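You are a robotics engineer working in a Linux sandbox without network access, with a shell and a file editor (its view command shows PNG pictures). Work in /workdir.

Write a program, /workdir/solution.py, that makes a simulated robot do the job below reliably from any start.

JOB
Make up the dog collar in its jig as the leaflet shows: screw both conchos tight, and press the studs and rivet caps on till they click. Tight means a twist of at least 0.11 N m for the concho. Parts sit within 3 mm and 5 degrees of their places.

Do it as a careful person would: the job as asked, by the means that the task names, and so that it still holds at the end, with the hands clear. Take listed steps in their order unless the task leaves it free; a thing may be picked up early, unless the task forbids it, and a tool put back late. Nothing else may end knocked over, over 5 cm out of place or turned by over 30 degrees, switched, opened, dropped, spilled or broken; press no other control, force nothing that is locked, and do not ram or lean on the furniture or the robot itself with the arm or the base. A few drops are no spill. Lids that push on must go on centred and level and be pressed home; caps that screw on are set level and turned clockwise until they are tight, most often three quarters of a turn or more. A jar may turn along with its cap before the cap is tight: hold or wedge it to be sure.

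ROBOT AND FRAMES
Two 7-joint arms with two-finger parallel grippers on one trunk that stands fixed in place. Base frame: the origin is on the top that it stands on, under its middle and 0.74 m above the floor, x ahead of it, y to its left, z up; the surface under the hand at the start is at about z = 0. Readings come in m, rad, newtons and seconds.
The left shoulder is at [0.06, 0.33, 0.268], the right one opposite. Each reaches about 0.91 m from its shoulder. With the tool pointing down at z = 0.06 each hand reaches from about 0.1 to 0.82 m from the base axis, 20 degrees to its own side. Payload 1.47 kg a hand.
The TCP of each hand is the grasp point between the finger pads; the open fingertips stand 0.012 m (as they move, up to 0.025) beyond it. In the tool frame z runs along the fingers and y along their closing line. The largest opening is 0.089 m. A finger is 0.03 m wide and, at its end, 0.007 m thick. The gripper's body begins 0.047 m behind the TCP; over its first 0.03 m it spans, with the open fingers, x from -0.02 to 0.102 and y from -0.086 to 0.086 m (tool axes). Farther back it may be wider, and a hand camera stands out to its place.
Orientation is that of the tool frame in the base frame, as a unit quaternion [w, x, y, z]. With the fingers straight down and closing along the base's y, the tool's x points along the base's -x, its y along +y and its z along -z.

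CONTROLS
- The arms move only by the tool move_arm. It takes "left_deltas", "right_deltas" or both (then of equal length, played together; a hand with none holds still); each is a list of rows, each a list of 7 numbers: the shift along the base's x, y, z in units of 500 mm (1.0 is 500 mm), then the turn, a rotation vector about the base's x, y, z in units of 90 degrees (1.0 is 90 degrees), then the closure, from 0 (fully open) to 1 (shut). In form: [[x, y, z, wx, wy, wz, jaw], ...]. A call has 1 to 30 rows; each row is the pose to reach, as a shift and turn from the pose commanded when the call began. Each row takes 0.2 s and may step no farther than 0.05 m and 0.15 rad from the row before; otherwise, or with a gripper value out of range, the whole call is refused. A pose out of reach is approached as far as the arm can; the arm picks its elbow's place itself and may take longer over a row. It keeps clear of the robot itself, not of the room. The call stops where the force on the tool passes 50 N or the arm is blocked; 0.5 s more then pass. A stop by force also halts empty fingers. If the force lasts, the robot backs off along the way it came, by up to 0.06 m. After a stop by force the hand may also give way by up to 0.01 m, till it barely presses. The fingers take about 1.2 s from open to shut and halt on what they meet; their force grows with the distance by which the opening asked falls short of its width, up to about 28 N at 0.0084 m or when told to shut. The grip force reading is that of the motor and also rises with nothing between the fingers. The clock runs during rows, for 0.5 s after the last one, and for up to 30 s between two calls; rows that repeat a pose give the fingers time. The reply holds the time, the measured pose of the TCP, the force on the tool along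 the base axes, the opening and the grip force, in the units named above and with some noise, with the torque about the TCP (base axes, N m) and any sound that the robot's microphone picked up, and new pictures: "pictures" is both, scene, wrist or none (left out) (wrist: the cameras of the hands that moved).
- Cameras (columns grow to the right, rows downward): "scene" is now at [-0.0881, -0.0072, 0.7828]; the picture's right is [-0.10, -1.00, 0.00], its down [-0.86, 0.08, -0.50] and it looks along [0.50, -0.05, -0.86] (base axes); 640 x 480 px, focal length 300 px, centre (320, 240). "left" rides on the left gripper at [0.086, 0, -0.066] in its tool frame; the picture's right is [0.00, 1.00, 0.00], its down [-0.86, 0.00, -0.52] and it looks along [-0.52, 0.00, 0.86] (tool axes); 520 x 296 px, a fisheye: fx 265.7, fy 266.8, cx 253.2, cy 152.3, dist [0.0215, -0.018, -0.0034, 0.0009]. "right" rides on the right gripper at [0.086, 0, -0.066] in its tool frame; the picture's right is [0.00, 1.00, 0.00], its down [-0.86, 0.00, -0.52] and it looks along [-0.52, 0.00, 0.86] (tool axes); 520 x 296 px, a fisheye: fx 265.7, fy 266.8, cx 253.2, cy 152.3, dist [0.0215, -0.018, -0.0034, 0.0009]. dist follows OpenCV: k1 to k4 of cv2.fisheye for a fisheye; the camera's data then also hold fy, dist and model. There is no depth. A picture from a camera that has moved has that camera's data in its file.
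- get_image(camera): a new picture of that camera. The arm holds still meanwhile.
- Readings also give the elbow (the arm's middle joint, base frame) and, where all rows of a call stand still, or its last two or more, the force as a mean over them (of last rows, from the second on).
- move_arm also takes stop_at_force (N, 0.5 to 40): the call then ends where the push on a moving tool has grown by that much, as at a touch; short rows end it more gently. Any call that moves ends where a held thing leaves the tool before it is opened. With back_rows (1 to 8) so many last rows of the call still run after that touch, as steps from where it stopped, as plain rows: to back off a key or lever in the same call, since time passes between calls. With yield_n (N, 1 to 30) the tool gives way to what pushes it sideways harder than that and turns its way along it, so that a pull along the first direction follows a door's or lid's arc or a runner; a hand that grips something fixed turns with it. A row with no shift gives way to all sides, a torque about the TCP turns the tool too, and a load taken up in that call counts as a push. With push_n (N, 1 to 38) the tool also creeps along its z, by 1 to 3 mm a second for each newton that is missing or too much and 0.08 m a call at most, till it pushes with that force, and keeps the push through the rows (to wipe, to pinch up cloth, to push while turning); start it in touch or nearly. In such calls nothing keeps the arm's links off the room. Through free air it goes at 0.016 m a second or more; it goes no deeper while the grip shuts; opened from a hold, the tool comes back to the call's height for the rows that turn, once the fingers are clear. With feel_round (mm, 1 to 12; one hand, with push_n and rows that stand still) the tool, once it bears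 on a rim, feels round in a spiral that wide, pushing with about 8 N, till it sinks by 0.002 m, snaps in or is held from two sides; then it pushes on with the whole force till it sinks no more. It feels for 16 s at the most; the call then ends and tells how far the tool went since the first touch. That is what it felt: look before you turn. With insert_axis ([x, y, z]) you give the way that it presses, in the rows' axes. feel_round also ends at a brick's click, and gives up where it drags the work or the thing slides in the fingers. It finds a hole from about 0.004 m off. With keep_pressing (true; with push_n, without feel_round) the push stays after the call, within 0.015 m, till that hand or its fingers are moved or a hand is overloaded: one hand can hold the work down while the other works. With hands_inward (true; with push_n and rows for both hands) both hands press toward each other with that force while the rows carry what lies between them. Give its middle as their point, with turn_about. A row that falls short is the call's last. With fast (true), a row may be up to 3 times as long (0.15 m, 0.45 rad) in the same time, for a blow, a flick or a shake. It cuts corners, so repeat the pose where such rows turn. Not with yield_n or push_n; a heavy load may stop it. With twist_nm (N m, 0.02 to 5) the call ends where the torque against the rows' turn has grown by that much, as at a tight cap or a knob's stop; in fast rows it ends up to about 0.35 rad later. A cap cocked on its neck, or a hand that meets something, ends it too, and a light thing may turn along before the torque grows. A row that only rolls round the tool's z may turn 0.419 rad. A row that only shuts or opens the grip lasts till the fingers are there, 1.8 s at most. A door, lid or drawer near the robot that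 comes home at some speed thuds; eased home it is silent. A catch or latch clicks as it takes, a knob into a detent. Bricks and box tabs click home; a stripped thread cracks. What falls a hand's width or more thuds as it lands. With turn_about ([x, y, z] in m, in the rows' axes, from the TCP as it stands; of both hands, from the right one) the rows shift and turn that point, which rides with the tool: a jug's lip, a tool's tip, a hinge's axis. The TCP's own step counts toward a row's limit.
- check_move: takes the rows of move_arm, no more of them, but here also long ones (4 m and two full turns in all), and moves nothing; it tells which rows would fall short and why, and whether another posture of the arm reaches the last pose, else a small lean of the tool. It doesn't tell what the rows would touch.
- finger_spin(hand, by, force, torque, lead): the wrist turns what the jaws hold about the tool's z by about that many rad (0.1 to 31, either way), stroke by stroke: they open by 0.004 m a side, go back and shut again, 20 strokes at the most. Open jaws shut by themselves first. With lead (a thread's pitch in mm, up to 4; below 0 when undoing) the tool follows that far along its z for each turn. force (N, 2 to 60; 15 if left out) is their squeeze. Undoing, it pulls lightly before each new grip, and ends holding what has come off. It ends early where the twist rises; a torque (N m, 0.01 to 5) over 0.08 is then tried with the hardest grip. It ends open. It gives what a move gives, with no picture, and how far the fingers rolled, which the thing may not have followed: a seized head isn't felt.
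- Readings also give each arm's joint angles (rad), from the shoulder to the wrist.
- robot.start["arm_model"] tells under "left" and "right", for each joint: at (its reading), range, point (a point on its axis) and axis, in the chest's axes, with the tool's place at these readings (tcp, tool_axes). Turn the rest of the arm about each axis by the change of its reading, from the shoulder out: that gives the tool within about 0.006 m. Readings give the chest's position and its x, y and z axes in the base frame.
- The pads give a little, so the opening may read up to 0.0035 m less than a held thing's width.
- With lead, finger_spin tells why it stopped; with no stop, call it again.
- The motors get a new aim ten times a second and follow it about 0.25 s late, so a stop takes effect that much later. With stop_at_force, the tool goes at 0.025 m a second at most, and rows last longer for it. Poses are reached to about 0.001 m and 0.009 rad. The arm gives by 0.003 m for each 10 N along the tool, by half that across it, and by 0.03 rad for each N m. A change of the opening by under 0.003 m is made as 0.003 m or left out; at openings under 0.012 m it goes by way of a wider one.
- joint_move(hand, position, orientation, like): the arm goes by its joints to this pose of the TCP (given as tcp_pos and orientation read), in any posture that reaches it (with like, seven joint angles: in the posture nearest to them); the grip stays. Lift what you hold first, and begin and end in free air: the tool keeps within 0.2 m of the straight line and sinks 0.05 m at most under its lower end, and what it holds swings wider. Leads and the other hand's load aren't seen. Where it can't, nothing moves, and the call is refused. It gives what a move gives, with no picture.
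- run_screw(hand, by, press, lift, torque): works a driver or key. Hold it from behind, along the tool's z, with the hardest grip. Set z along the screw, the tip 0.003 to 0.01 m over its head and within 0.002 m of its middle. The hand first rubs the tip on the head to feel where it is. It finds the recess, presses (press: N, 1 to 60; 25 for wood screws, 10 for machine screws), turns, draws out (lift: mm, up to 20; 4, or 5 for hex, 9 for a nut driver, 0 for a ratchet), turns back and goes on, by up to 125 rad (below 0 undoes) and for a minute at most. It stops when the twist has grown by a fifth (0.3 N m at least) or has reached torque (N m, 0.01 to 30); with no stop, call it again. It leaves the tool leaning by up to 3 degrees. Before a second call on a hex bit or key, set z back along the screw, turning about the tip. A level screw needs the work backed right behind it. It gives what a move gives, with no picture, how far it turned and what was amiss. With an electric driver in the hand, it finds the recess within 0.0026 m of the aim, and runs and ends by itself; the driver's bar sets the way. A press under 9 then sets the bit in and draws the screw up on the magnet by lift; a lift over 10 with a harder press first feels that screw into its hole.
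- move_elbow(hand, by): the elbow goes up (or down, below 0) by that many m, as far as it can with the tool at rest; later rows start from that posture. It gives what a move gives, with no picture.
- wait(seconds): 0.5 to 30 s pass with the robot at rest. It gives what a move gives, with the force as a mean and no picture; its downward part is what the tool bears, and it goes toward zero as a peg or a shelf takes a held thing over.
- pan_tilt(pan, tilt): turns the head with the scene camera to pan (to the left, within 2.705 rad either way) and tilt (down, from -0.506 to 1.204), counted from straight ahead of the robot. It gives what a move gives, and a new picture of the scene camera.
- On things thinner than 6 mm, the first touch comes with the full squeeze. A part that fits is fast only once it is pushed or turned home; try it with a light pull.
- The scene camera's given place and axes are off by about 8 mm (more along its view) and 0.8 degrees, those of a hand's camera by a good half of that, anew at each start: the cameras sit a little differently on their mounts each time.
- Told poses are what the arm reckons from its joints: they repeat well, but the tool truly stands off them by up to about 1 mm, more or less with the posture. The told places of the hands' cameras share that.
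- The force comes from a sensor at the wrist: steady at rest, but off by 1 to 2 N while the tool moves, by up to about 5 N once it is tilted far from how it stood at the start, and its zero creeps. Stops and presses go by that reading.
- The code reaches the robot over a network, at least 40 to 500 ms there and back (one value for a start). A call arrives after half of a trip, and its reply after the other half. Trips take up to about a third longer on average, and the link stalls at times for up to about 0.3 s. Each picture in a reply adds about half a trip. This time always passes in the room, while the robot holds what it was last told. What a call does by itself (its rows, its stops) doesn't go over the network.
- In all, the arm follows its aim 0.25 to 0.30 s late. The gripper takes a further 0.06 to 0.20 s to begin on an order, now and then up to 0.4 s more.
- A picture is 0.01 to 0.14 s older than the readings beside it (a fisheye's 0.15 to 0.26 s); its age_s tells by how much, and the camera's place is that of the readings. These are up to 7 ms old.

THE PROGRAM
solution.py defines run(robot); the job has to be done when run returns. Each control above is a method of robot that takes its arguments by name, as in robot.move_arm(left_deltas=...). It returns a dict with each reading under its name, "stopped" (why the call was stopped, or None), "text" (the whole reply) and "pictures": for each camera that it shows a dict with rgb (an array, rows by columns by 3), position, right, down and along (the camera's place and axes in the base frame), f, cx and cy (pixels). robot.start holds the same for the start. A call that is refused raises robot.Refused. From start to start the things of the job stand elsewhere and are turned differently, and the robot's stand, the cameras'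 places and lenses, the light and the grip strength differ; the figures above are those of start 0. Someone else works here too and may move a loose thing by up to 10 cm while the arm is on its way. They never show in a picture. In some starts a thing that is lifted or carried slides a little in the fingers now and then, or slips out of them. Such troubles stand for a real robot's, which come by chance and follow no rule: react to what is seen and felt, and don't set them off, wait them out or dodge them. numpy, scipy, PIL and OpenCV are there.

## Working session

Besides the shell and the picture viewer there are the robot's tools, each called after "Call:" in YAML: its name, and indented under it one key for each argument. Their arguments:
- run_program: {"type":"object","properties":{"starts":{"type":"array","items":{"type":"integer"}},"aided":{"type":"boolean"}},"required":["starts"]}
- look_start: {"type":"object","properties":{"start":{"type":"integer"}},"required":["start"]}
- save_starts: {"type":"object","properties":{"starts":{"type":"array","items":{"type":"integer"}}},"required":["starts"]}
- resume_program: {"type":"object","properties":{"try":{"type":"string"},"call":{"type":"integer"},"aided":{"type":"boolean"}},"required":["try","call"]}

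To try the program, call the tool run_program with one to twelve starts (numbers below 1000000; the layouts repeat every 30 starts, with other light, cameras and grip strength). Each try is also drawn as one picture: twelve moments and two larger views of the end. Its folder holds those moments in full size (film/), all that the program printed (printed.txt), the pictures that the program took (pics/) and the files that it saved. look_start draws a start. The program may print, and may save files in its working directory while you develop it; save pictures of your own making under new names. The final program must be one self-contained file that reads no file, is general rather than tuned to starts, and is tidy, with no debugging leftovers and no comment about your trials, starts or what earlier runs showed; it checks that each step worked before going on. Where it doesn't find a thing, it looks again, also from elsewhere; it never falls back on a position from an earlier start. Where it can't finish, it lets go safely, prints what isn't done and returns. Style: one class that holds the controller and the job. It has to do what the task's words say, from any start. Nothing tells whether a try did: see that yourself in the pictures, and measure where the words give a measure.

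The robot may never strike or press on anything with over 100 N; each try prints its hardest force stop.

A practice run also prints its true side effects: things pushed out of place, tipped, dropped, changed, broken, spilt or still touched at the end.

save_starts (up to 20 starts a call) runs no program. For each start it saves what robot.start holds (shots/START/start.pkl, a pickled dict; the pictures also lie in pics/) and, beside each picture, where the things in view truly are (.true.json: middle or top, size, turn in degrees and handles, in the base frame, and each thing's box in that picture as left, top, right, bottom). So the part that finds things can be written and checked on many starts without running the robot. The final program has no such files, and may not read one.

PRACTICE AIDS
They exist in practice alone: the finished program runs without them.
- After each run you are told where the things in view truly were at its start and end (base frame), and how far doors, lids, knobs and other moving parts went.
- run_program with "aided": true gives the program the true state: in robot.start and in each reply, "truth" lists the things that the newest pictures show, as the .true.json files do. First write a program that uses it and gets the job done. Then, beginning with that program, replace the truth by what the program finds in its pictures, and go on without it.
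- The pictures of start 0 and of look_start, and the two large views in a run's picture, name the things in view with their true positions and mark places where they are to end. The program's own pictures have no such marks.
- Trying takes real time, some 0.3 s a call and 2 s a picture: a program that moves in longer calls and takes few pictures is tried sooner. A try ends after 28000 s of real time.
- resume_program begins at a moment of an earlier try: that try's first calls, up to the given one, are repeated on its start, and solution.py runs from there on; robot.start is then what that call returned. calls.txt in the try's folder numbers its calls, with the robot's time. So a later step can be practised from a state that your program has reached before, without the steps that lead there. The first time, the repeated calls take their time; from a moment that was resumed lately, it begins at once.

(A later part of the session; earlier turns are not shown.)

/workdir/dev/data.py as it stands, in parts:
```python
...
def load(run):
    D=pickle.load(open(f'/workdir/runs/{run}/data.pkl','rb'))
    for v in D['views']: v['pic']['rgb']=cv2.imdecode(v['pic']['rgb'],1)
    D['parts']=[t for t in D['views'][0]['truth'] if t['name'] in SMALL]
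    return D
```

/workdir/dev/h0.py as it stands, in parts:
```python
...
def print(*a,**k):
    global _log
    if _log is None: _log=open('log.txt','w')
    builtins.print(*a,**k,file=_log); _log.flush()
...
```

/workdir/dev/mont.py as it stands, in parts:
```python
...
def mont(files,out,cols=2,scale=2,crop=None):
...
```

View /workdir/view/a.png

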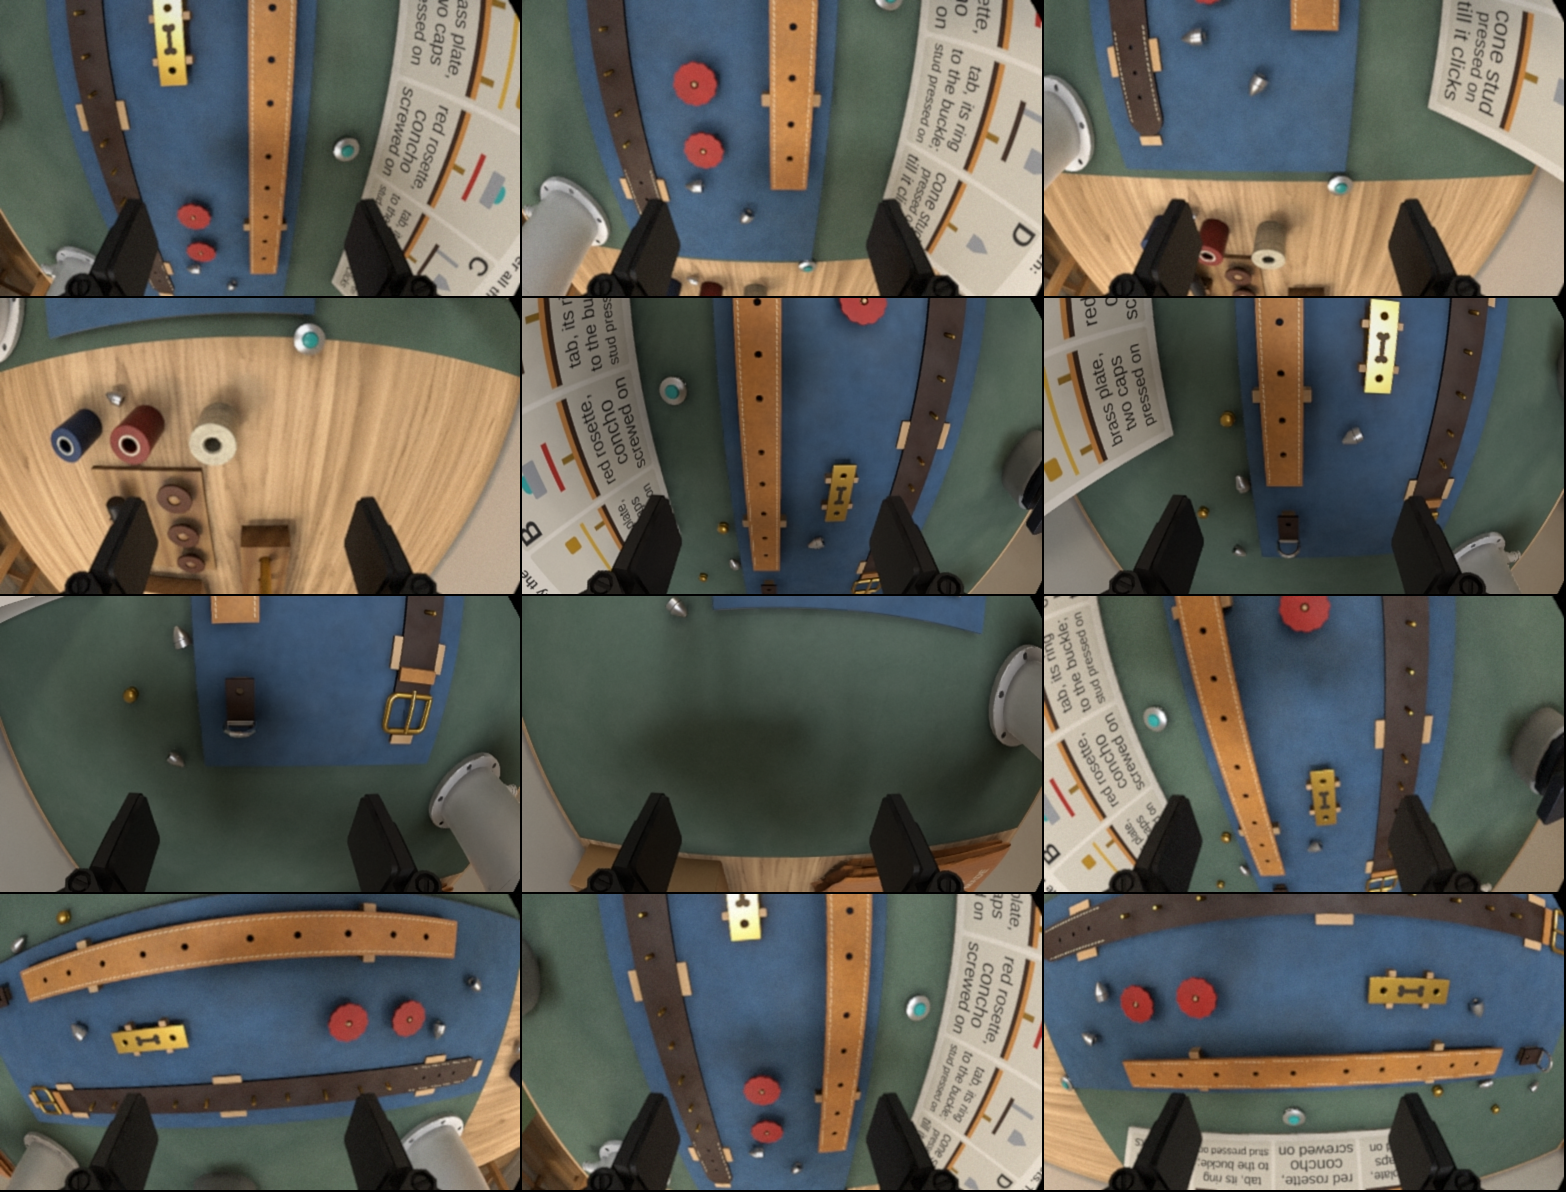

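View /workdir/view/b.png

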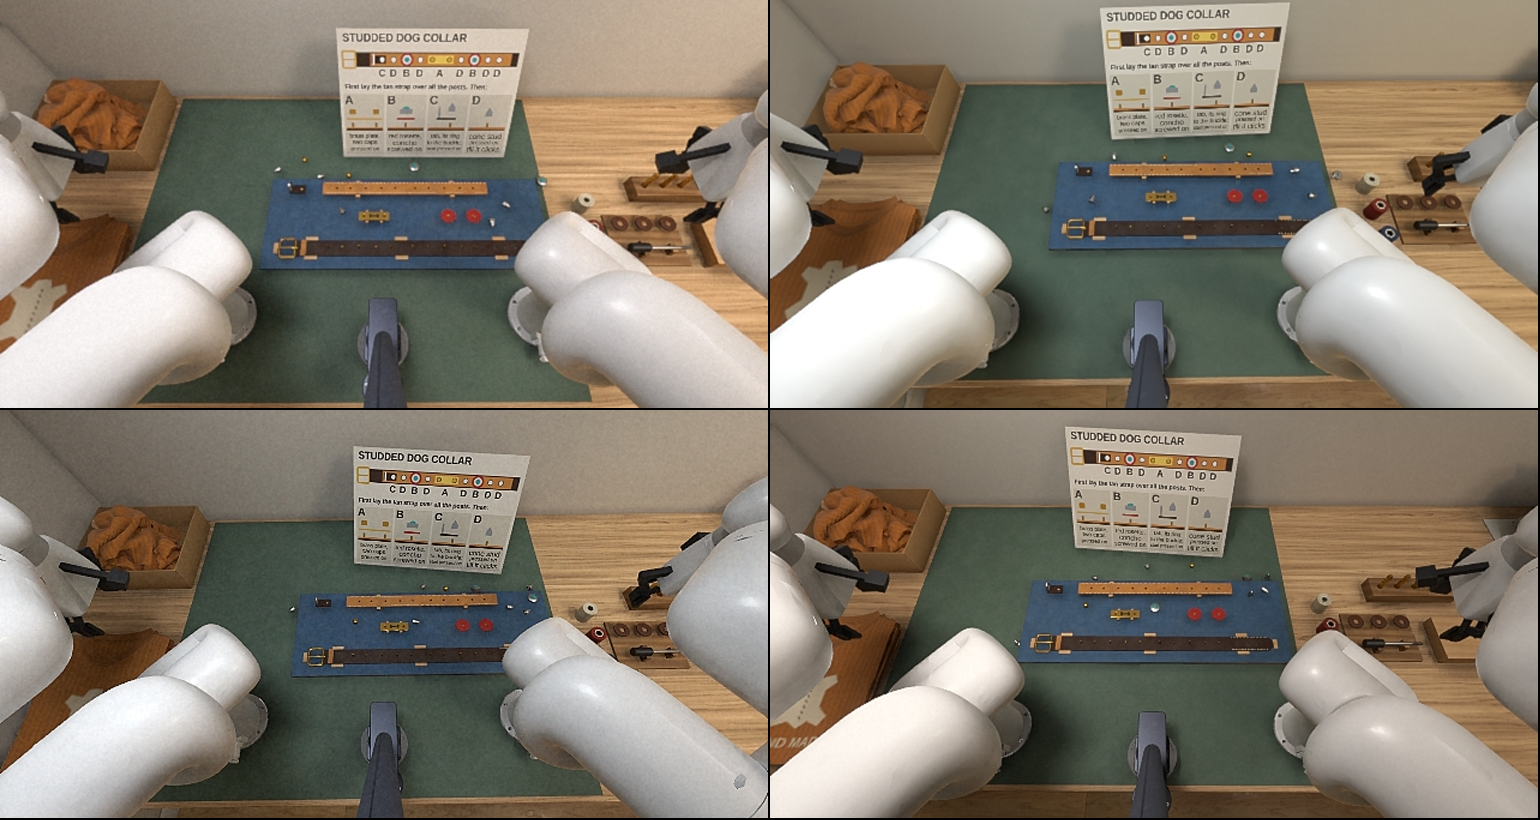

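```bash
cd /workdir && ls && ls dev && cat dev/motion.py
```

```text
dev
pics
runs
shots
solution.py
start0
view
__pycache__
ba0.pkl
ba0.py
collect.py
data.py
h0.py
lg.sh
mont.py
motion.py
rec.py
t1.py
t2.py
trace.py
v0.py
import cv2
import numpy as np
from scipy.optimize import least_squares
from scipy.spatial.transform import Rotation

HANDS = ('left', 'right')
UP = np.array([0.0, 0.0, 1.0])
FULL_OPENING = 89.0
JOINT_MARGINS = (0.1, 0.1, 0.1, 0.02, 0.1, 0.1, 0.1)
PARKED = (-0.88, -0.82, 0.0, 2.64, 0.0, 1.32)


class Setback(Exception):
    """A step did not work out; the caller looks again and retries."""


def rotation(vector):
    return Rotation.from_rotvec(vector).as_matrix()


def direction(yaw):
    return np.array([np.cos(yaw), np.sin(yaw), 0.0])


def wrap(angle):
    return (angle + np.pi) % (2 * np.pi) - np.pi


def at_height(point, z):
    return np.array([point[0], point[1], z], float)


def tool_axes(heading, lean=0.0):
    """Fingers down with the camera side toward heading; a lean raises that side."""
    return rotation(heading * UP) @ np.diag([1.0, -1.0, -1.0]) @ rotation([0.0, lean, 0.0])


def fingertip(opening):
    """How far the fingertips stand beyond the TCP."""
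    return np.sqrt(55.0 ** 2 - (opening / 2 - 8.5) ** 2) - 29.6


def lattice(*ranges):
    return np.stack(np.meshgrid(*ranges, indexing='ij'), -1).reshape(-1, len(ranges)).astype(float)


def hand_shape(opening):
    """Balls (x, y, z, radius) in the tool frame that cover the hand."""
    end, half = fingertip(opening), opening / 2
    across = np.linspace(-15, 15, 7)
    side = np.vstack([
        lattice(across, [half, half + 3.7, half + 7.5], [end], [0]),
        lattice(across, [half, half + 12], [end - 14], [0]),
        lattice([-10, 0, 10], [half + 6, half + 20], [end - 42], [9]),
        lattice([-10, 10], [20, 40, half + 32], [-52, -72], [14]),
        lattice([35, 55, 75, 92], [0, 18], [-57, -77], [16])])
    wrist = lattice([0], [0], [-110, -140, -170, -200, -230], [52])
    return np.vstack([side, side * [1, -1, 1, 1], wrist])


def clearance(points, radii, obstacles):
    """Least gap between balls (..., n, 3) and obstacles.

    An obstacle is an upright prism (x, y, yaw, half length, half width, corner radius, top).
    Heights are known better than places, so a gap under a bare point counts sixfold.
    """
    gaps = np.full(points.shape[:-1], np.inf)
    scale = np.where(radii > 0, 1.0, 6.0)
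    for x, y, yaw, length, width, radius, top in obstacles:
        dx, dy = points[..., 0] - x, points[..., 1] - y
        along = np.abs(dx * np.cos(yaw) + dy * np.sin(yaw)) - length
        across = np.abs(dy * np.cos(yaw) - dx * np.sin(yaw)) - width
        beside = np.maximum(np.hypot(np.maximum(along, 0), np.maximum(across, 0)) - radius, 0)
        gaps = np.minimum(gaps, np.hypot(beside, np.maximum(points[..., 2] - top, 0) * scale))
    return (gaps - radii).min(-1)


class Motion:
    def __init__(self, robot):
        self.robot = robot
        self.state = robot.start
        self.model = robot.start['arm_model']
        self.chest = np.array(robot.start['chest position']) * 1000
        self.aim = {hand: self.pose(hand) for hand in HANDS}
        self.opening = dict.fromkeys(HANDS, FULL_OPENING)
        self.busy = None

    # Readings

    def pose(self, hand):
        w, x, y, z = self.state[hand + '_orientation']
        return np.array(self.state[hand + '_tcp_pos']) * 1000, Rotation.from_quat([x, y, z, w]).as_matrix()

    def joints(self, hand):
        return np.array(self.state[hand + '_joint angles'])

    def width(self, hand):
        return self.state[hand + '_width'] * 1000

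    def force(self, hand):
        return np.array(self.state[hand + '_wrist_force'])

    # Kinematics

    def shoulder(self, hand):
        return self.chest + np.array(self.model[hand]['point'][0]) * 1000

    def kinematics(self, hand, postures):
        """TCP, tool axes, and each joint's point and axis for a stack of postures."""
        model = self.model[hand]
        turn = np.tile(np.eye(3), (len(postures), 1, 1))
        shift = np.tile(self.chest, (len(postures), 1))
        points, axes = [], []
        for point, axis, angle in zip(np.array(model['point']) * 1000, np.array(model['axis']),
                                      (postures - model['at']).T):
            points.append(turn @ point + shift)
            axes.append(turn @ axis)
            turn = turn @ rotation(np.outer(angle, axis))
            shift = points[-1] - turn @ point
        tcp = turn @ (np.array(model['tcp']) * 1000) + shift
        return tcp, turn @ np.array(model['tool_axes']).T, np.stack(points, 1), np.stack(axes, 1)

    def solve(self, hand, positions, axes, seeds):
        """Postures for a stack of poses, the elbow as upright as the joint limits allow; NaN if none."""
        low, high = (np.array(self.model[hand]['range']) + np.outer(JOINT_MARGINS, [1, -1])).T
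        postures = np.array(seeds, float)
        for step in range(40):
            tcp, frame, points, hinges = self.kinematics(hand, postures)
            error = np.c_[(positions - tcp) / 300, Rotation.from_matrix(axes @ frame.transpose(0, 2, 1)).as_rotvec()]
            jacobian = np.concatenate([np.cross(hinges, tcp[:, None] - points) / 300, hinges], 2)
            beyond = np.clip(postures, low, high) - postures
            pull, stiffness = beyond.copy(), (beyond != 0) + 1e-4
            if step < 34:
                pull[:, 2] -= 2e-3 * postures[:, 2]
                stiffness[:, 2] += 2e-3
            change = np.linalg.solve(jacobian @ jacobian.transpose(0, 2, 1) + stiffness[:, None] * np.eye(7),
                                     jacobian @ error[..., None] + pull[..., None])[..., 0]
            postures += change * np.minimum(1, 0.4 / (np.abs(change).max(1, keepdims=True) + 1e-9))
        postures[(np.abs(error).max(1) > 5e-3) | (np.abs(beyond).max(1) > 0.01)] = np.nan
        return postures

    def postures(self, hand, positions, axes):
        """The handiest posture for each pose and how awkward it is (infinite where there is none)."""
        positions, axes = np.asarray(positions, float), np.asarray(axes, float)
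        reach = positions - 240 * axes[:, :, 2] - self.shoulder(hand)
        bearing = np.arctan2(reach[:, 1], reach[:, 0]) * self.model[hand]['axis'][0][2]
        best, cost = np.full((len(positions), 7), np.nan), np.full(len(positions), np.inf)
        for swing, wrist in ((0, 0), (0, 1.3), (0, -1.3), (0.8, 0), (-0.8, 0), (1.6, 1.6), (-1.6, -1.6)):
            todo = np.flatnonzero(cost > 0.6)
            if not len(todo):
                break
            seeds = np.tile([0.0, 0.1, swing, 2.3, wrist, 0.7 + abs(wrist) / 2, 0.0], (len(todo), 1))
            seeds[:, 0] = bearing[todo] - swing
            _, frame, _, hinges = self.kinematics(hand, seeds)
            seeds[:, 6] = np.arctan2(np.sum(np.cross(frame[:, :, 1], axes[todo, :, 1]) * hinges[:, 6], 1),
                                     np.sum(frame[:, :, 1] * axes[todo, :, 1], 1))
            found = self.solve(hand, positions[todo], axes[todo], seeds)
            awkward = np.nan_to_num(self.awkwardness(found), nan=np.inf)
            better = awkward < cost[todo]
            best[todo[better]], cost[todo[better]] = found[better], awkward[better]
        return best, cost

    @staticmethod
    def awkwardness(postures):
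        return (2 * np.abs(postures[:, 2]) + 0.3 * np.abs(postures[:, 4])
                + 4 * np.maximum(np.abs(postures[:, 6]) - 2.7, 0) + 2 * np.maximum(1.2 - postures[:, 3], 0))

    def gap(self, positions, axes, opening, obstacles):
        """Clearance of the hand at each of a stack of poses."""
        shape = hand_shape(opening)
        points = np.asarray(positions)[:, None] + shape[:, :3] @ np.asarray(axes).transpose(0, 2, 1)
        return clearance(points, shape[:, 3], obstacles)

    def arm_gap(self, hand, postures, obstacles):
        """Clearance of hand and forearm in each of a stack of postures."""
        tcp, frame, points, _ = self.kinematics(hand, postures)
        forearm = points[:, [5]] + np.array([0, 0.25, 0.5])[:, None] * (points[:, [3]] - points[:, [5]])
        return np.minimum(self.gap(tcp, frame, max(self.width(hand), 14.0), obstacles),
                          clearance(forearm, np.full(3, 60.0), obstacles))

    # Moves

    def move(self, hand, position=None, axes=None, opening=None, speed=150.0, hold=0, **options):
        """Go straight to a pose; tells whether the move ran to its end."""
        start, start_axes = self.aim[hand]
        position = start if position is None else np.asarray(position, float)
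        axes = start_axes if axes is None else axes
        if opening is not None:
            self.opening[hand] = float(np.clip(opening, 0, FULL_OPENING))
        shift = position - start
        turn = Rotation.from_matrix(axes @ start_axes.T).as_rotvec()
        count = int(np.clip(np.ceil(max(np.linalg.norm(shift) / (0.2 * speed), np.linalg.norm(turn) / 0.12)), 1, 26))
        rows = [[*(shift * share / 500), *(turn * share / (np.pi / 2)), 1 - self.opening[hand] / FULL_OPENING]
                for share in np.minimum(np.arange(1, count + hold + 1) / count, 1)]
        self.state = self.robot.move_arm(**{hand + '_deltas': np.array(rows).tolist()}, **options)
        done = not self.state['stopped'] and 'out of reach' not in self.state['text']
        self.aim[hand] = (position, axes) if done and 'push_n' not in options else self.pose(hand)
        return done

    def swing(self, hand, position, axes, posture):
        x, y, z, w = Rotation.from_matrix(axes).as_quat().tolist()
        try:
            self.state = self.robot.joint_move(hand=hand, position=(position / 1000).tolist(),
                                               orientation=[w, x, y, z], like=posture.tolist())
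        except self.robot.Refused as refusal:
            raise Setback(f'the {hand} arm cannot get there: {refusal}')
        self.aim[hand] = self.pose(hand) if self.state['stopped'] else (position, axes)
        if self.state['stopped']:
            raise Setback(f'the {hand} arm was stopped on its way')

    def travel(self, hand, position, axes, posture=None):
        """Go to a pose in free air by a joint-space route that keeps clear of everything."""
        position = np.asarray(position, float)
        if self.busy not in (None, hand):
            self.park(self.busy)
        self.busy = hand
        if posture is None:
            posture = self.postures(hand, [position], [axes])[0][0]
        if np.isnan(posture).any():
            raise Setback(f'out of the {hand} arm\'s reach')
        now, obstacles = self.joints(hand), self.obstacles()
        seeds = np.array([now, posture, (now + posture) / 2])
        places, frames, _, _ = self.kinematics(hand, seeds)
        outward = (places - self.shoulder(hand)) * [1, 1, 0]
        places += outward * np.maximum(300 / np.linalg.norm(outward, axis=1, keepdims=True) - 1, 0)
        places[:, 0], places[:, 2] = np.minimum(places[:, 0], 350), np.maximum(places[:, 2], 190)
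        first, last, middle = zip(places, frames, self.solve(hand, places, frames, seeds))
        margin = min(12.0, self.arm_gap(hand, seeds[:2], obstacles).min() - 2)
        for vias in ([], [last], [first], [middle], [first, last], [first, middle, last]):
            route = vias + [(position, axes, posture)]
            corners = np.array([now] + [stop[2] for stop in route])
            if np.isnan(corners).any():
                continue
            path = np.vstack([np.linspace(a, b, 6 + int(12 * np.abs(b - a).max()))
                              for a, b in zip(corners, corners[1:])])
            if self.arm_gap(hand, path, obstacles).min() >= margin:
                for stop in route:
                    self.swing(hand, *stop)
                return
        raise Setback(f'no clear route for the {hand} arm')

    def park(self, hand):
        posture = np.array([*PARKED, np.clip(self.joints(hand)[6], -2.4, 2.4)])
        position, axes, _, _ = self.kinematics(hand, posture[None])
        self.busy = hand
        self.travel(hand, position[0], axes[0], posture)
        self.busy = None

    def clear_view(self):
        """Draw both hands back and park them at the sides."""
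        for hand in HANDS:
            position, _ = self.pose(hand)
            self.move(hand, [min(position[0], 330), position[1], max(position[2], 330)], speed=200)
        for hand in HANDS:
            self.park(hand)
```

```bash
cd /workdir && cat dev/collect.py dev/data.py dev/mont.py dev/v0.py dev/ba0.py; ls runs
```

```text
import sys,pickle,traceback; sys.path.insert(0,'/workdir/dev')
from motion import *
SMALL=('rivet cap','concho','cone stud')
class Collect(Motion):
    def __init__(s,r):
        super().__init__(r); s.things={}; s.views=[]; s.tent=None; s.f=open('log.txt','w'); s.note(r.start); s.rng=np.random.default_rng(int(abs(r.start['left_tcp_pos'][0]*1e4)))
        s.hist=[]
    def log(s,*a): print(*a,file=s.f); s.f.flush()
    def note(s,o):
        for t in o.get('truth') or []:
            if 'leaflet' in t['name']: s.tent=t
    def obstacles(s):
        O=[(0,0,0,2000,2000,0,0),(60,330,0,0,0,60,330),(60,-330,0,0,0,60,330),(40,0,0,0,0,55,800)]
        if s.tent:
            x,y,_=np.array(s.tent['centre'])*1000; a=np.radians(s.tent['yaw'])
            O+=[(x,y,a,210,80*(1-k/12),0,265*(k+1)/12) for k in range(12)]
        if s.busy_board is not None: O.append((*s.busy_board,0,117,330,0,28)); O.append((s.busy_board[0]+81,s.busy_board[1]+278,0,14,3,0,52))
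        return O
    busy_board=None
    def keep(s,tag,cam,o):
        P=dict(o['pictures'][cam]); P['rgb']=cv2.imencode('.png',P['rgb'])[1]
        s.views.append(dict(tag=tag,cam=cam,pic=P,state={k:v for k,v in o.items() if k not in('pictures','truth','text')},truth=o.get('truth'))); s.note(o)
    def shot(s,tag,h,p,A,opening=None,near=False):
        try:
            if near: s.move(h,p,A,opening,hold=1,pictures='wrist')
            else:
                s.travel(h,p,A); s.move(h,opening=opening,hold=0 if opening is None else 1,pictures='wrist')
        except Setback as e:
            s.log(tag,h,np.round(p),'setback',e); return
        s.keep(tag,h,s.state); s.log(tag,h,np.round(p),s.state['time'],np.round(s.joints(h),2),np.round(s.pose(h)[0]-p,1),s.state['stopped'] or '')
    def run(s):
        s.start_truth=s.robot.start['truth']
        s.clear_view()
        o=s.robot.pan_tilt(pan=0.0,tilt=1.1); s.state=o; s.keep('scene','scene',o); s.scene_truth=T=o['truth']
        c=np.array([t['centre'] for t in T if t['name']=='tan face strap'][0])*1000-[83,0,0]; s.busy_board=c[:2]
        parts=[t for t in T if t['name'] in SMALL]; s.log('parts',len(parts))
        for h,sg in (('right',-1),('left',1)):
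            P=np.array([c[0]+25,c[1]+sg*20,150.]); b=np.arctan2(*(P-s.shoulder(h))[1::-1])
            js=[-2.5,-0.9,0.7,2.3]
            if s.joints(h)[6]*sg<0: js=js[::-1]
            for j in js: s.shot('cal',h,P,tool_axes(b+j),FULL_OPENING)
            hd=-sg*np.pi/2
            for k,d in enumerate((30,170,310,450)): s.shot('survey',h,np.array([c[0]+70,c[1]+sg*(d-40),150.]),tool_axes(hd))
            for i,t in enumerate(parts):
                p=np.array(t['centre'])*1000
                if (p[1]-c[1])*sg<0: continue
                z=12 if p[2]>15 else 0
                H=s.rng.permutation(24)*np.pi/12; A=[tool_axes(a) for a in H]
                def feas(off,zz,op):
                    Ps=[at_height(p,z+zz)+a@off for a in A]; q,cost=s.postures(h,Ps,A)
                    return (cost<1)&(s.gap(Ps,A,op,s.obstacles())>6),q
                for ox in (-30,0,20,40):
                    ok,q=feas([max(ox,0),0,0],85,50); ok&=feas([ox,45,0],85,50)[0]&feas([ox,-45,0],85,50)[0]
                    if ok.any(): break
                ok2,_=feas([0,0,0],68,30)
                if not ok.any(): s.log('no look',t); continue
                k=np.flatnonzero(ok)[:3]; k=k[np.argmin(np.abs(q[k,6]-s.joints(h)[6]))]
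                s.shot(f'part{i}a',h,at_height(p,z+85)+A[k]@[ox,45,0],A[k],50)
                s.shot(f'part{i}b',h,at_height(p,z+85)+A[k]@[ox,-45,0],A[k],near=True)
                s.shot(f'part{i}c',h,at_height(p,z+85)+A[k]@[max(ox,0),0,0],A[k],near=True)
                if ok2.any():
                    kk=np.flatnonzero(ok2); k=kk[np.argmin(np.abs(np.abs(q[kk,6]-q[k,6])-1.5))]
                    s.shot(f'part{i}d',h,at_height(p,z+68),A[k],38 if t['name']=='concho' else 28)
        s.park(s.busy); o=s.robot.pan_tilt(pan=0.0,tilt=1.1); s.keep('scene','scene',o)
def run(robot):
    c=Collect(robot)
    try: c.run()
    except Exception: c.log(traceback.format_exc()); print('failed')
    pickle.dump(dict(views=c.views,start_truth=c.start_truth),open('data.pkl','wb'))
import sys,pickle,glob; sys.path.insert(0,'/workdir/dev')
import numpy as np,cv2
np.set_printoptions(precision=2,suppress=True,linewidth=200)
SMALL=('rivet cap','concho','cone stud')
def load(run):
    D=pickle.load(open(f'/workdir/runs/{run}/data.pkl','rb'))
    for v in D['views']: v['pic']['rgb']=cv2.imdecode(v['pic']['rgb'],1)
    D['parts']=[t for t in D['views'][0]['truth'] if t['name'] in SMALL]
    return D
import sys,cv2,numpy as np,os
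def mont(files,out,cols=2,scale=2,crop=None):
    ims=[]
    for f in files:
        im=cv2.imread(f) if isinstance(f,str) else f.copy()
        if crop: im=im[crop[1]:crop[3],crop[0]:crop[2]]
        im=cv2.resize(im,None,fx=scale,fy=scale,interpolation=cv2.INTER_CUBIC)
        if isinstance(f,str): cv2.putText(im,os.path.basename(f)[:-4],(3,14),0,0.5,(0,255,255),1)
        ims.append(im)
    H=max(i.shape[0] for i in ims);W=max(i.shape[1] for i in ims)
    ims=[cv2.copyMakeBorder(i,0,H-i.shape[0]+2,0,W-i.shape[1]+2,cv2.BORDER_CONSTANT) for i in ims]
    while len(ims)%cols: ims.append(np.zeros_like(ims[0]))
    cv2.imwrite(out,np.vstack([np.hstack(ims[i:i+cols]) for i in range(0,len(ims),cols)]))
if __name__=='__main__':
    out,cols,scale=sys.argv[1],int(sys.argv[2]),float(sys.argv[3])
    a=sys.argv[4:];crop=None
    if ',' in a[0]: crop=[int(v) for v in a[0].split(',')];a=a[1:]
    mont(a,out,cols,scale,crop)
import numpy as np, cv2, pickle
from scipy.spatial.transform import Rotation as Rot
np.set_printoptions(precision=4,suppress=True,linewidth=200)
def quat2R(q): return Rot.from_quat([q[1],q[2],q[3],q[0]]).as_matrix()
class Cam:
    def __init__(s,P,corr=None):
        s.P=P; s.rgb=P['rgb']
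        R=np.array([P['right'],P['down'],P['along']],float).T
        u,_,vt=np.linalg.svd(R); s.R0=u@vt; s.p0=np.array(P['position'],float)
        s.f=np.array([P['f'],P.get('fy',P['f'])]); s.c=np.array([P['cx'],P['cy']]); s.k=P.get('dist')
        s.set(np.zeros(6) if corr is None else corr)
    def set(s,c):
        s.p=s.p0+s.R0@c[:3]; s.R=s.R0@Rot.from_rotvec(c[3:6]).as_matrix(); return s
    def proj(s,X):
        q=(np.asarray(X)-s.p)@s.R
        r=np.hypot(q[...,0],q[...,1])+1e-12
        t=np.arctan2(r,q[...,2]); t2=t*t; k=s.k
        d=t*(1+t2*(k[0]+t2*(k[1]+t2*(k[2]+t2*k[3]))))
        return q[...,:2]*(d/r)[...,None]*s.f+s.c
    def ray(s,uv):
        m=(np.asarray(uv,float)-s.c)/s.f; d=np.linalg.norm(m,axis=-1)+1e-12; t=d.copy(); k=s.k
        for _ in range(8):
            t2=t*t; t=d/(1+t2*(k[0]+t2*(k[1]+t2*(k[2]+t2*k[3]))))
        return np.concatenate([m*(np.sin(t)/d)[...,None],np.cos(t)[...,None]],-1)@s.R.T
    def onz(s,uv,z):
        r=s.ray(uv); return s.p+r*((z-s.p[2])/r[...,2])[...,None]
    def ortho(s,x0,x1,y0,y1,z,res):
        xs=np.arange(x0,x1,res); ys=np.arange(y0,y1,res)
        X=np.stack(np.broadcast_arrays(xs[:,None],ys[None,:],z),-1)
        uv=s.proj(X).astype(np.float32)
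        return cv2.remap(s.rgb,uv[...,0],uv[...,1],cv2.INTER_CUBIC),xs,ys
import sys; sys.path.insert(0,'/workdir/dev')
from v0 import *
from scipy.optimize import least_squares
HY=np.array([-166,-134,-96,-58,-24,24,58,96,134,166.])/1000
def holes(C,c,rad):
    out=[]
    for i,y in enumerate(HY):
        X=np.array([c[0]+0.083,c[1]+y,0.026]); uv=C.proj(X)
        if not(12<uv[0]<508 and 10<uv[1]<286) or np.linalg.norm(X-C.p)>0.3: continue
        res=0.0002
        im,xs,ys=C.ortho(X[0]-rad,X[0]+rad,X[1]-rad,X[1]+rad,0.026,res)
        r=im[...,0].astype(float); t=(im[...,0].astype(float)-im[...,2])
        top=np.percentile(r,70)
        if top<70: continue
        m=(r<0.6*top).astype(np.uint8)
        n,lab,stt,cen=cv2.connectedComponentsWithStats(m)
        for k in range(1,n):
            x,y,w,h,a=stt[k]
            if x>2 and y>2 and x+w<len(ys)-2 and y+h<len(xs)-2 and 12<a*0.04<45:
                mk=cv2.dilate((lab==k).astype(np.uint8),np.ones((5,5)))>0
                wt=np.clip((0.75*top-r)/(0.3*top),0,1)*mk
                P=np.array([(wt.sum(1)@xs)/wt.sum(),(wt.sum(0)@ys)/wt.sum(),0.026])
                out.append((i,C.proj(P),np.sqrt(wt.sum()*0.04*4/np.pi)))
    return out
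def ros(C,c):
    out=[]
    for i,y in enumerate([-0.1,-0.16]):
        X=np.array([c[0]+0.008,c[1]+y,0.0225]); uv=C.proj(X)
        if np.linalg.norm(X-C.p)>0.3: continue
        im,xs,ys=C.ortho(X[0]-.03,X[0]+.03,X[1]-.03,X[1]+.03,X[2],0.0003)
        f=im.astype(float); m=((f[...,0]>1.4*f[...,2])&(f[...,0]>1.4*f[...,1])&(f[...,0]>40)).astype(np.uint8)
        cs,_=cv2.findContours(m,cv2.RETR_EXTERNAL,cv2.CHAIN_APPROX_NONE)
        for q in cs:
            a=cv2.contourArea(q)*0.09
            if 930<a<1250 and cv2.minEnclosingCircle(q)[1]**2*np.pi*0.09<1.22*a:
                M=cv2.moments(q); out.append((10+i,C.proj(np.array([xs[0]+M['m01']/M['m00']*0.0003,ys[0]+M['m10']/M['m00']*0.0003,X[2]])),0))
    return out
RES={}
Rn=np.array([[0,1,0],[-0.856,0,-0.517],[-0.517,0,0.856]]).T
for st in [0,7,5,19]:
    L=pickle.load(open(f'/workdir/runs/005_start{st}/log.pkl','rb'))
    c={0:(0.28,-0.055),7:(0.28,-0.105),5:(0.33,-0.005),19:(0.28,0.045)}[st]
    for h in ['right','left']:
        Cs=[Cam(p['pictures'][h]) for tag,cc,o,p in L if cc==h and tag=='cal']
        Os=[o for tag,cc,o,p in L if cc==h and tag=='cal']
        for C,o in zip(Cs,Os):
            Rt=C.R0@Rn.T; C.p0=np.array(o[h+'_tcp_pos'])+Rt@[0.0865,0,-0.0665]
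        x=np.r_[np.zeros(6),c[0]+0.083,0,0.026,HY+c[1],c[0]+0.008,c[1]-0.1,0.0225,c[0]+0.008,c[1]-0.16,0.0225]
        cc=np.array(c)
        for it in range(3):
            obs=[(C,i,uv,d) for C in Cs for i,uv,d in holes(C.set(x[:6]),cc,0.016 if it==0 else 0.008)+ros(C,cc)]
            def pts(x): return np.r_[np.c_[x[6]+x[7]*HY,x[9:19],np.full(10,x[8])],x[19:25].reshape(2,3)]
            def f(x):
                P=pts(x)
                for C in Cs: C.set(x[:6])
                return np.concatenate([C.proj(P[i])-uv for C,i,uv,d in obs]+[x[:3]*10])
            r=least_squares(f,x,loss='soft_l1',f_scale=0.5,x_scale=0.001); x=r.x
        print(st,h,len(obs),'mad',np.median(np.abs(r.fun)).round(3),'cam',(x[:6]*1000).round(1),'strap',((x[6:9]-[c[0]+0.083,0,0.026])*1000).round(2),'dia',np.median([d for *_,d in obs if d]).round(2))
        print('    holes',((x[9:19]-c[1])*1000).round(2),'ros',((x[19:25].reshape(2,3)-[c[0],c[1],0])*1000).round(1).ravel())
        RES[st,h]=(x,c,Cs)
pickle.dump(RES,open('/workdir/dev/ba0.pkl','wb'))
002_start1
004_start0
005_start0
005_start19
005_start5
005_start7
006_start19
006_start2
006_start5
007_start18
007_start4
008_start18
009_start18
010_start18
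011_start59
012_start30
012_start32
012_start33
012_start34
012_start37
012_start40
012_start42
012_start46
012_start47
012_start51
012_start57
012_start58
```

```bash
cd /workdir && cat > /tmp/a.py <<'E'
import sys; sys.path.insert(0,'dev')
from data import *
from mont import mont
D=load('012_start33')
for i,v in enumerate(D['views']): print(i,v['tag'],v['cam'],end=' | ')
print()
for t in D['views'][0]['truth']: print({k:t[k] for k in t if k!='box'})
V=D['views']
mont([v['pic']['rgb'][...,::-1] for v in V if v['tag'] in('cal','survey')],'view/a.png',4,0.9)
E
python3 /tmp/a.py
```

```text
0 scene scene | 1 cal right | 2 cal right | 3 cal right | 4 cal right | 5 survey right | 6 survey right | 7 survey right | 8 survey right | 9 part2a right | 10 part2b right | 11 part2c right | 12 part2d right | 13 part3a right | 14 part3b right | 15 part3c right | 16 part3d right | 17 part7a right | 18 part7b right | 19 part7c right | 20 part7d right | 21 part8a right | 22 part8b right | 23 part8c right | 24 part8d right | 25 part9a right | 26 part9b right | 27 part9c right | 28 part9d right | 29 cal left | 30 cal left | 31 cal left | 32 cal left | 33 survey left | 34 survey left | 35 survey left | 36 survey left | 37 part0a left | 38 part0b left | 39 part0c left | 40 part0d left | 41 part1a left | 42 part1b left | 43 part1c left | 44 part1d left | 45 part4a left | 46 part4b left | 47 part4c left | 48 part4d left | 49 part5a left | 50 part5b left | 51 part5c left | 52 part5d left | 53 part6a left | 54 part6b left | 55 part6c left | 56 part6d left | 57 scene scene | 
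{'name': 'tan face strap', 'centre': [0.363, -0.055, 0.024], 'size': [0.4, 0.033, 0.004], 'yaw': -90.0, 'tilt': 0, 'foot_top_z': [0.022, 0.026]}
{'name': 'brass collar plate', 'centre': [0.288, 0.02, 0.022], 'size': [0.072, 0.022, 0.002], 'yaw': -90.0, 'tilt': 0, 'foot_top_z': [0.021, 0.023]}
{'name': 'red rosette', 'centre': [0.288, -0.155, 0.023], 'size': [0.036, 0.036, 0.003], 'yaw': -90.0, 'tilt': 0, 'foot_top_z': [0.021, 0.024]}
{'name': 'red rosette', 'centre': [0.288, -0.215, 0.023], 'size': [0.036, 0.036, 0.003], 'yaw': -90.0, 'tilt': 0, 'foot_top_z': [0.021, 0.024]}
{'name': 'lead ring tab', 'centre': [0.361, 0.207, 0.036], 'size': [0.04, 0.028, 0.03], 'yaw': -90.0, 'tilt': 0, 'foot_top_z': [0.021, 0.051]}
{'name': 'rivet cap', 'centre': [0.461, 0.203, 0.006], 'size': [0.013, 0.013, 0.012], 'yaw': -157.0, 'tilt': 0, 'foot_top_z': [0.0, 0.012]}
{'name': 'rivet cap', 'centre': [0.413, 0.086, 0.006], 'size': [0.013, 0.013, 0.012], 'yaw': 100.0, 'tilt': 0, 'foot_top_z': [0.0, 0.012]}
{'name': 'concho', 'centre': [0.439, -0.082, 0.007], 'size': [0.025, 0.025, 0.014], 'yaw': 102.0, 'tilt': 0, 'foot_top_z': [0.0, 0.014]}
{'name': 'concho', 'centre': [0.395, -0.405, 0.007], 'size': [0.025, 0.025, 0.014], 'yaw': -67.0, 'tilt': 0, 'foot_top_z': [0.0, 0.014]}
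{'name': 'cone stud', 'centre': [0.426, 0.271, 0.007], 'size': [0.014, 0.014, 0.018], 'yaw': -137.0, 'tilt': 90, 'foot_top_z': [-0.003, 0.017]}
{'name': 'cone stud', 'centre': [0.408, 0.155, 0.007], 'size': [0.014, 0.014, 0.018], 'yaw': -72.0, 'tilt': 90, 'foot_top_z': [0.0, 0.014]}
{'name': 'cone stud', 'centre': [0.305, 0.097, 0.019], 'size': [0.014, 0.014, 0.018], 'yaw': 32.0, 'tilt': 90, 'foot_top_z': [0.012, 0.026]}
{'name': 'cone stud', 'centre': [0.271, -0.257, 0.019], 'size': [0.014, 0.014, 0.018], 'yaw': -179.0, 'tilt': 90, 'foot_top_z': [0.012, 0.026]}
{'name': 'cone stud', 'centre': [0.224, -0.45, 0.007], 'size': [0.014, 0.014, 0.018], 'yaw': -114.0, 'tilt': 90, 'foot_top_z': [-0.003, 0.017]}
{'name': 'cone stud', 'centre': [0.319, -0.298, 0.019], 'size': [0.014, 0.014, 0.018], 'yaw': -122.0, 'tilt': 90, 'foot_top_z': [0.012, 0.026]}
{'name': 'clamp bolt', 'centre': [0.205, -0.624, 0.03], 'size': [0.022, 0.022, 0.138], 'yaw': -36.0, 'tilt': 90, 'foot_top_z': [0.019, 0.041]}
```

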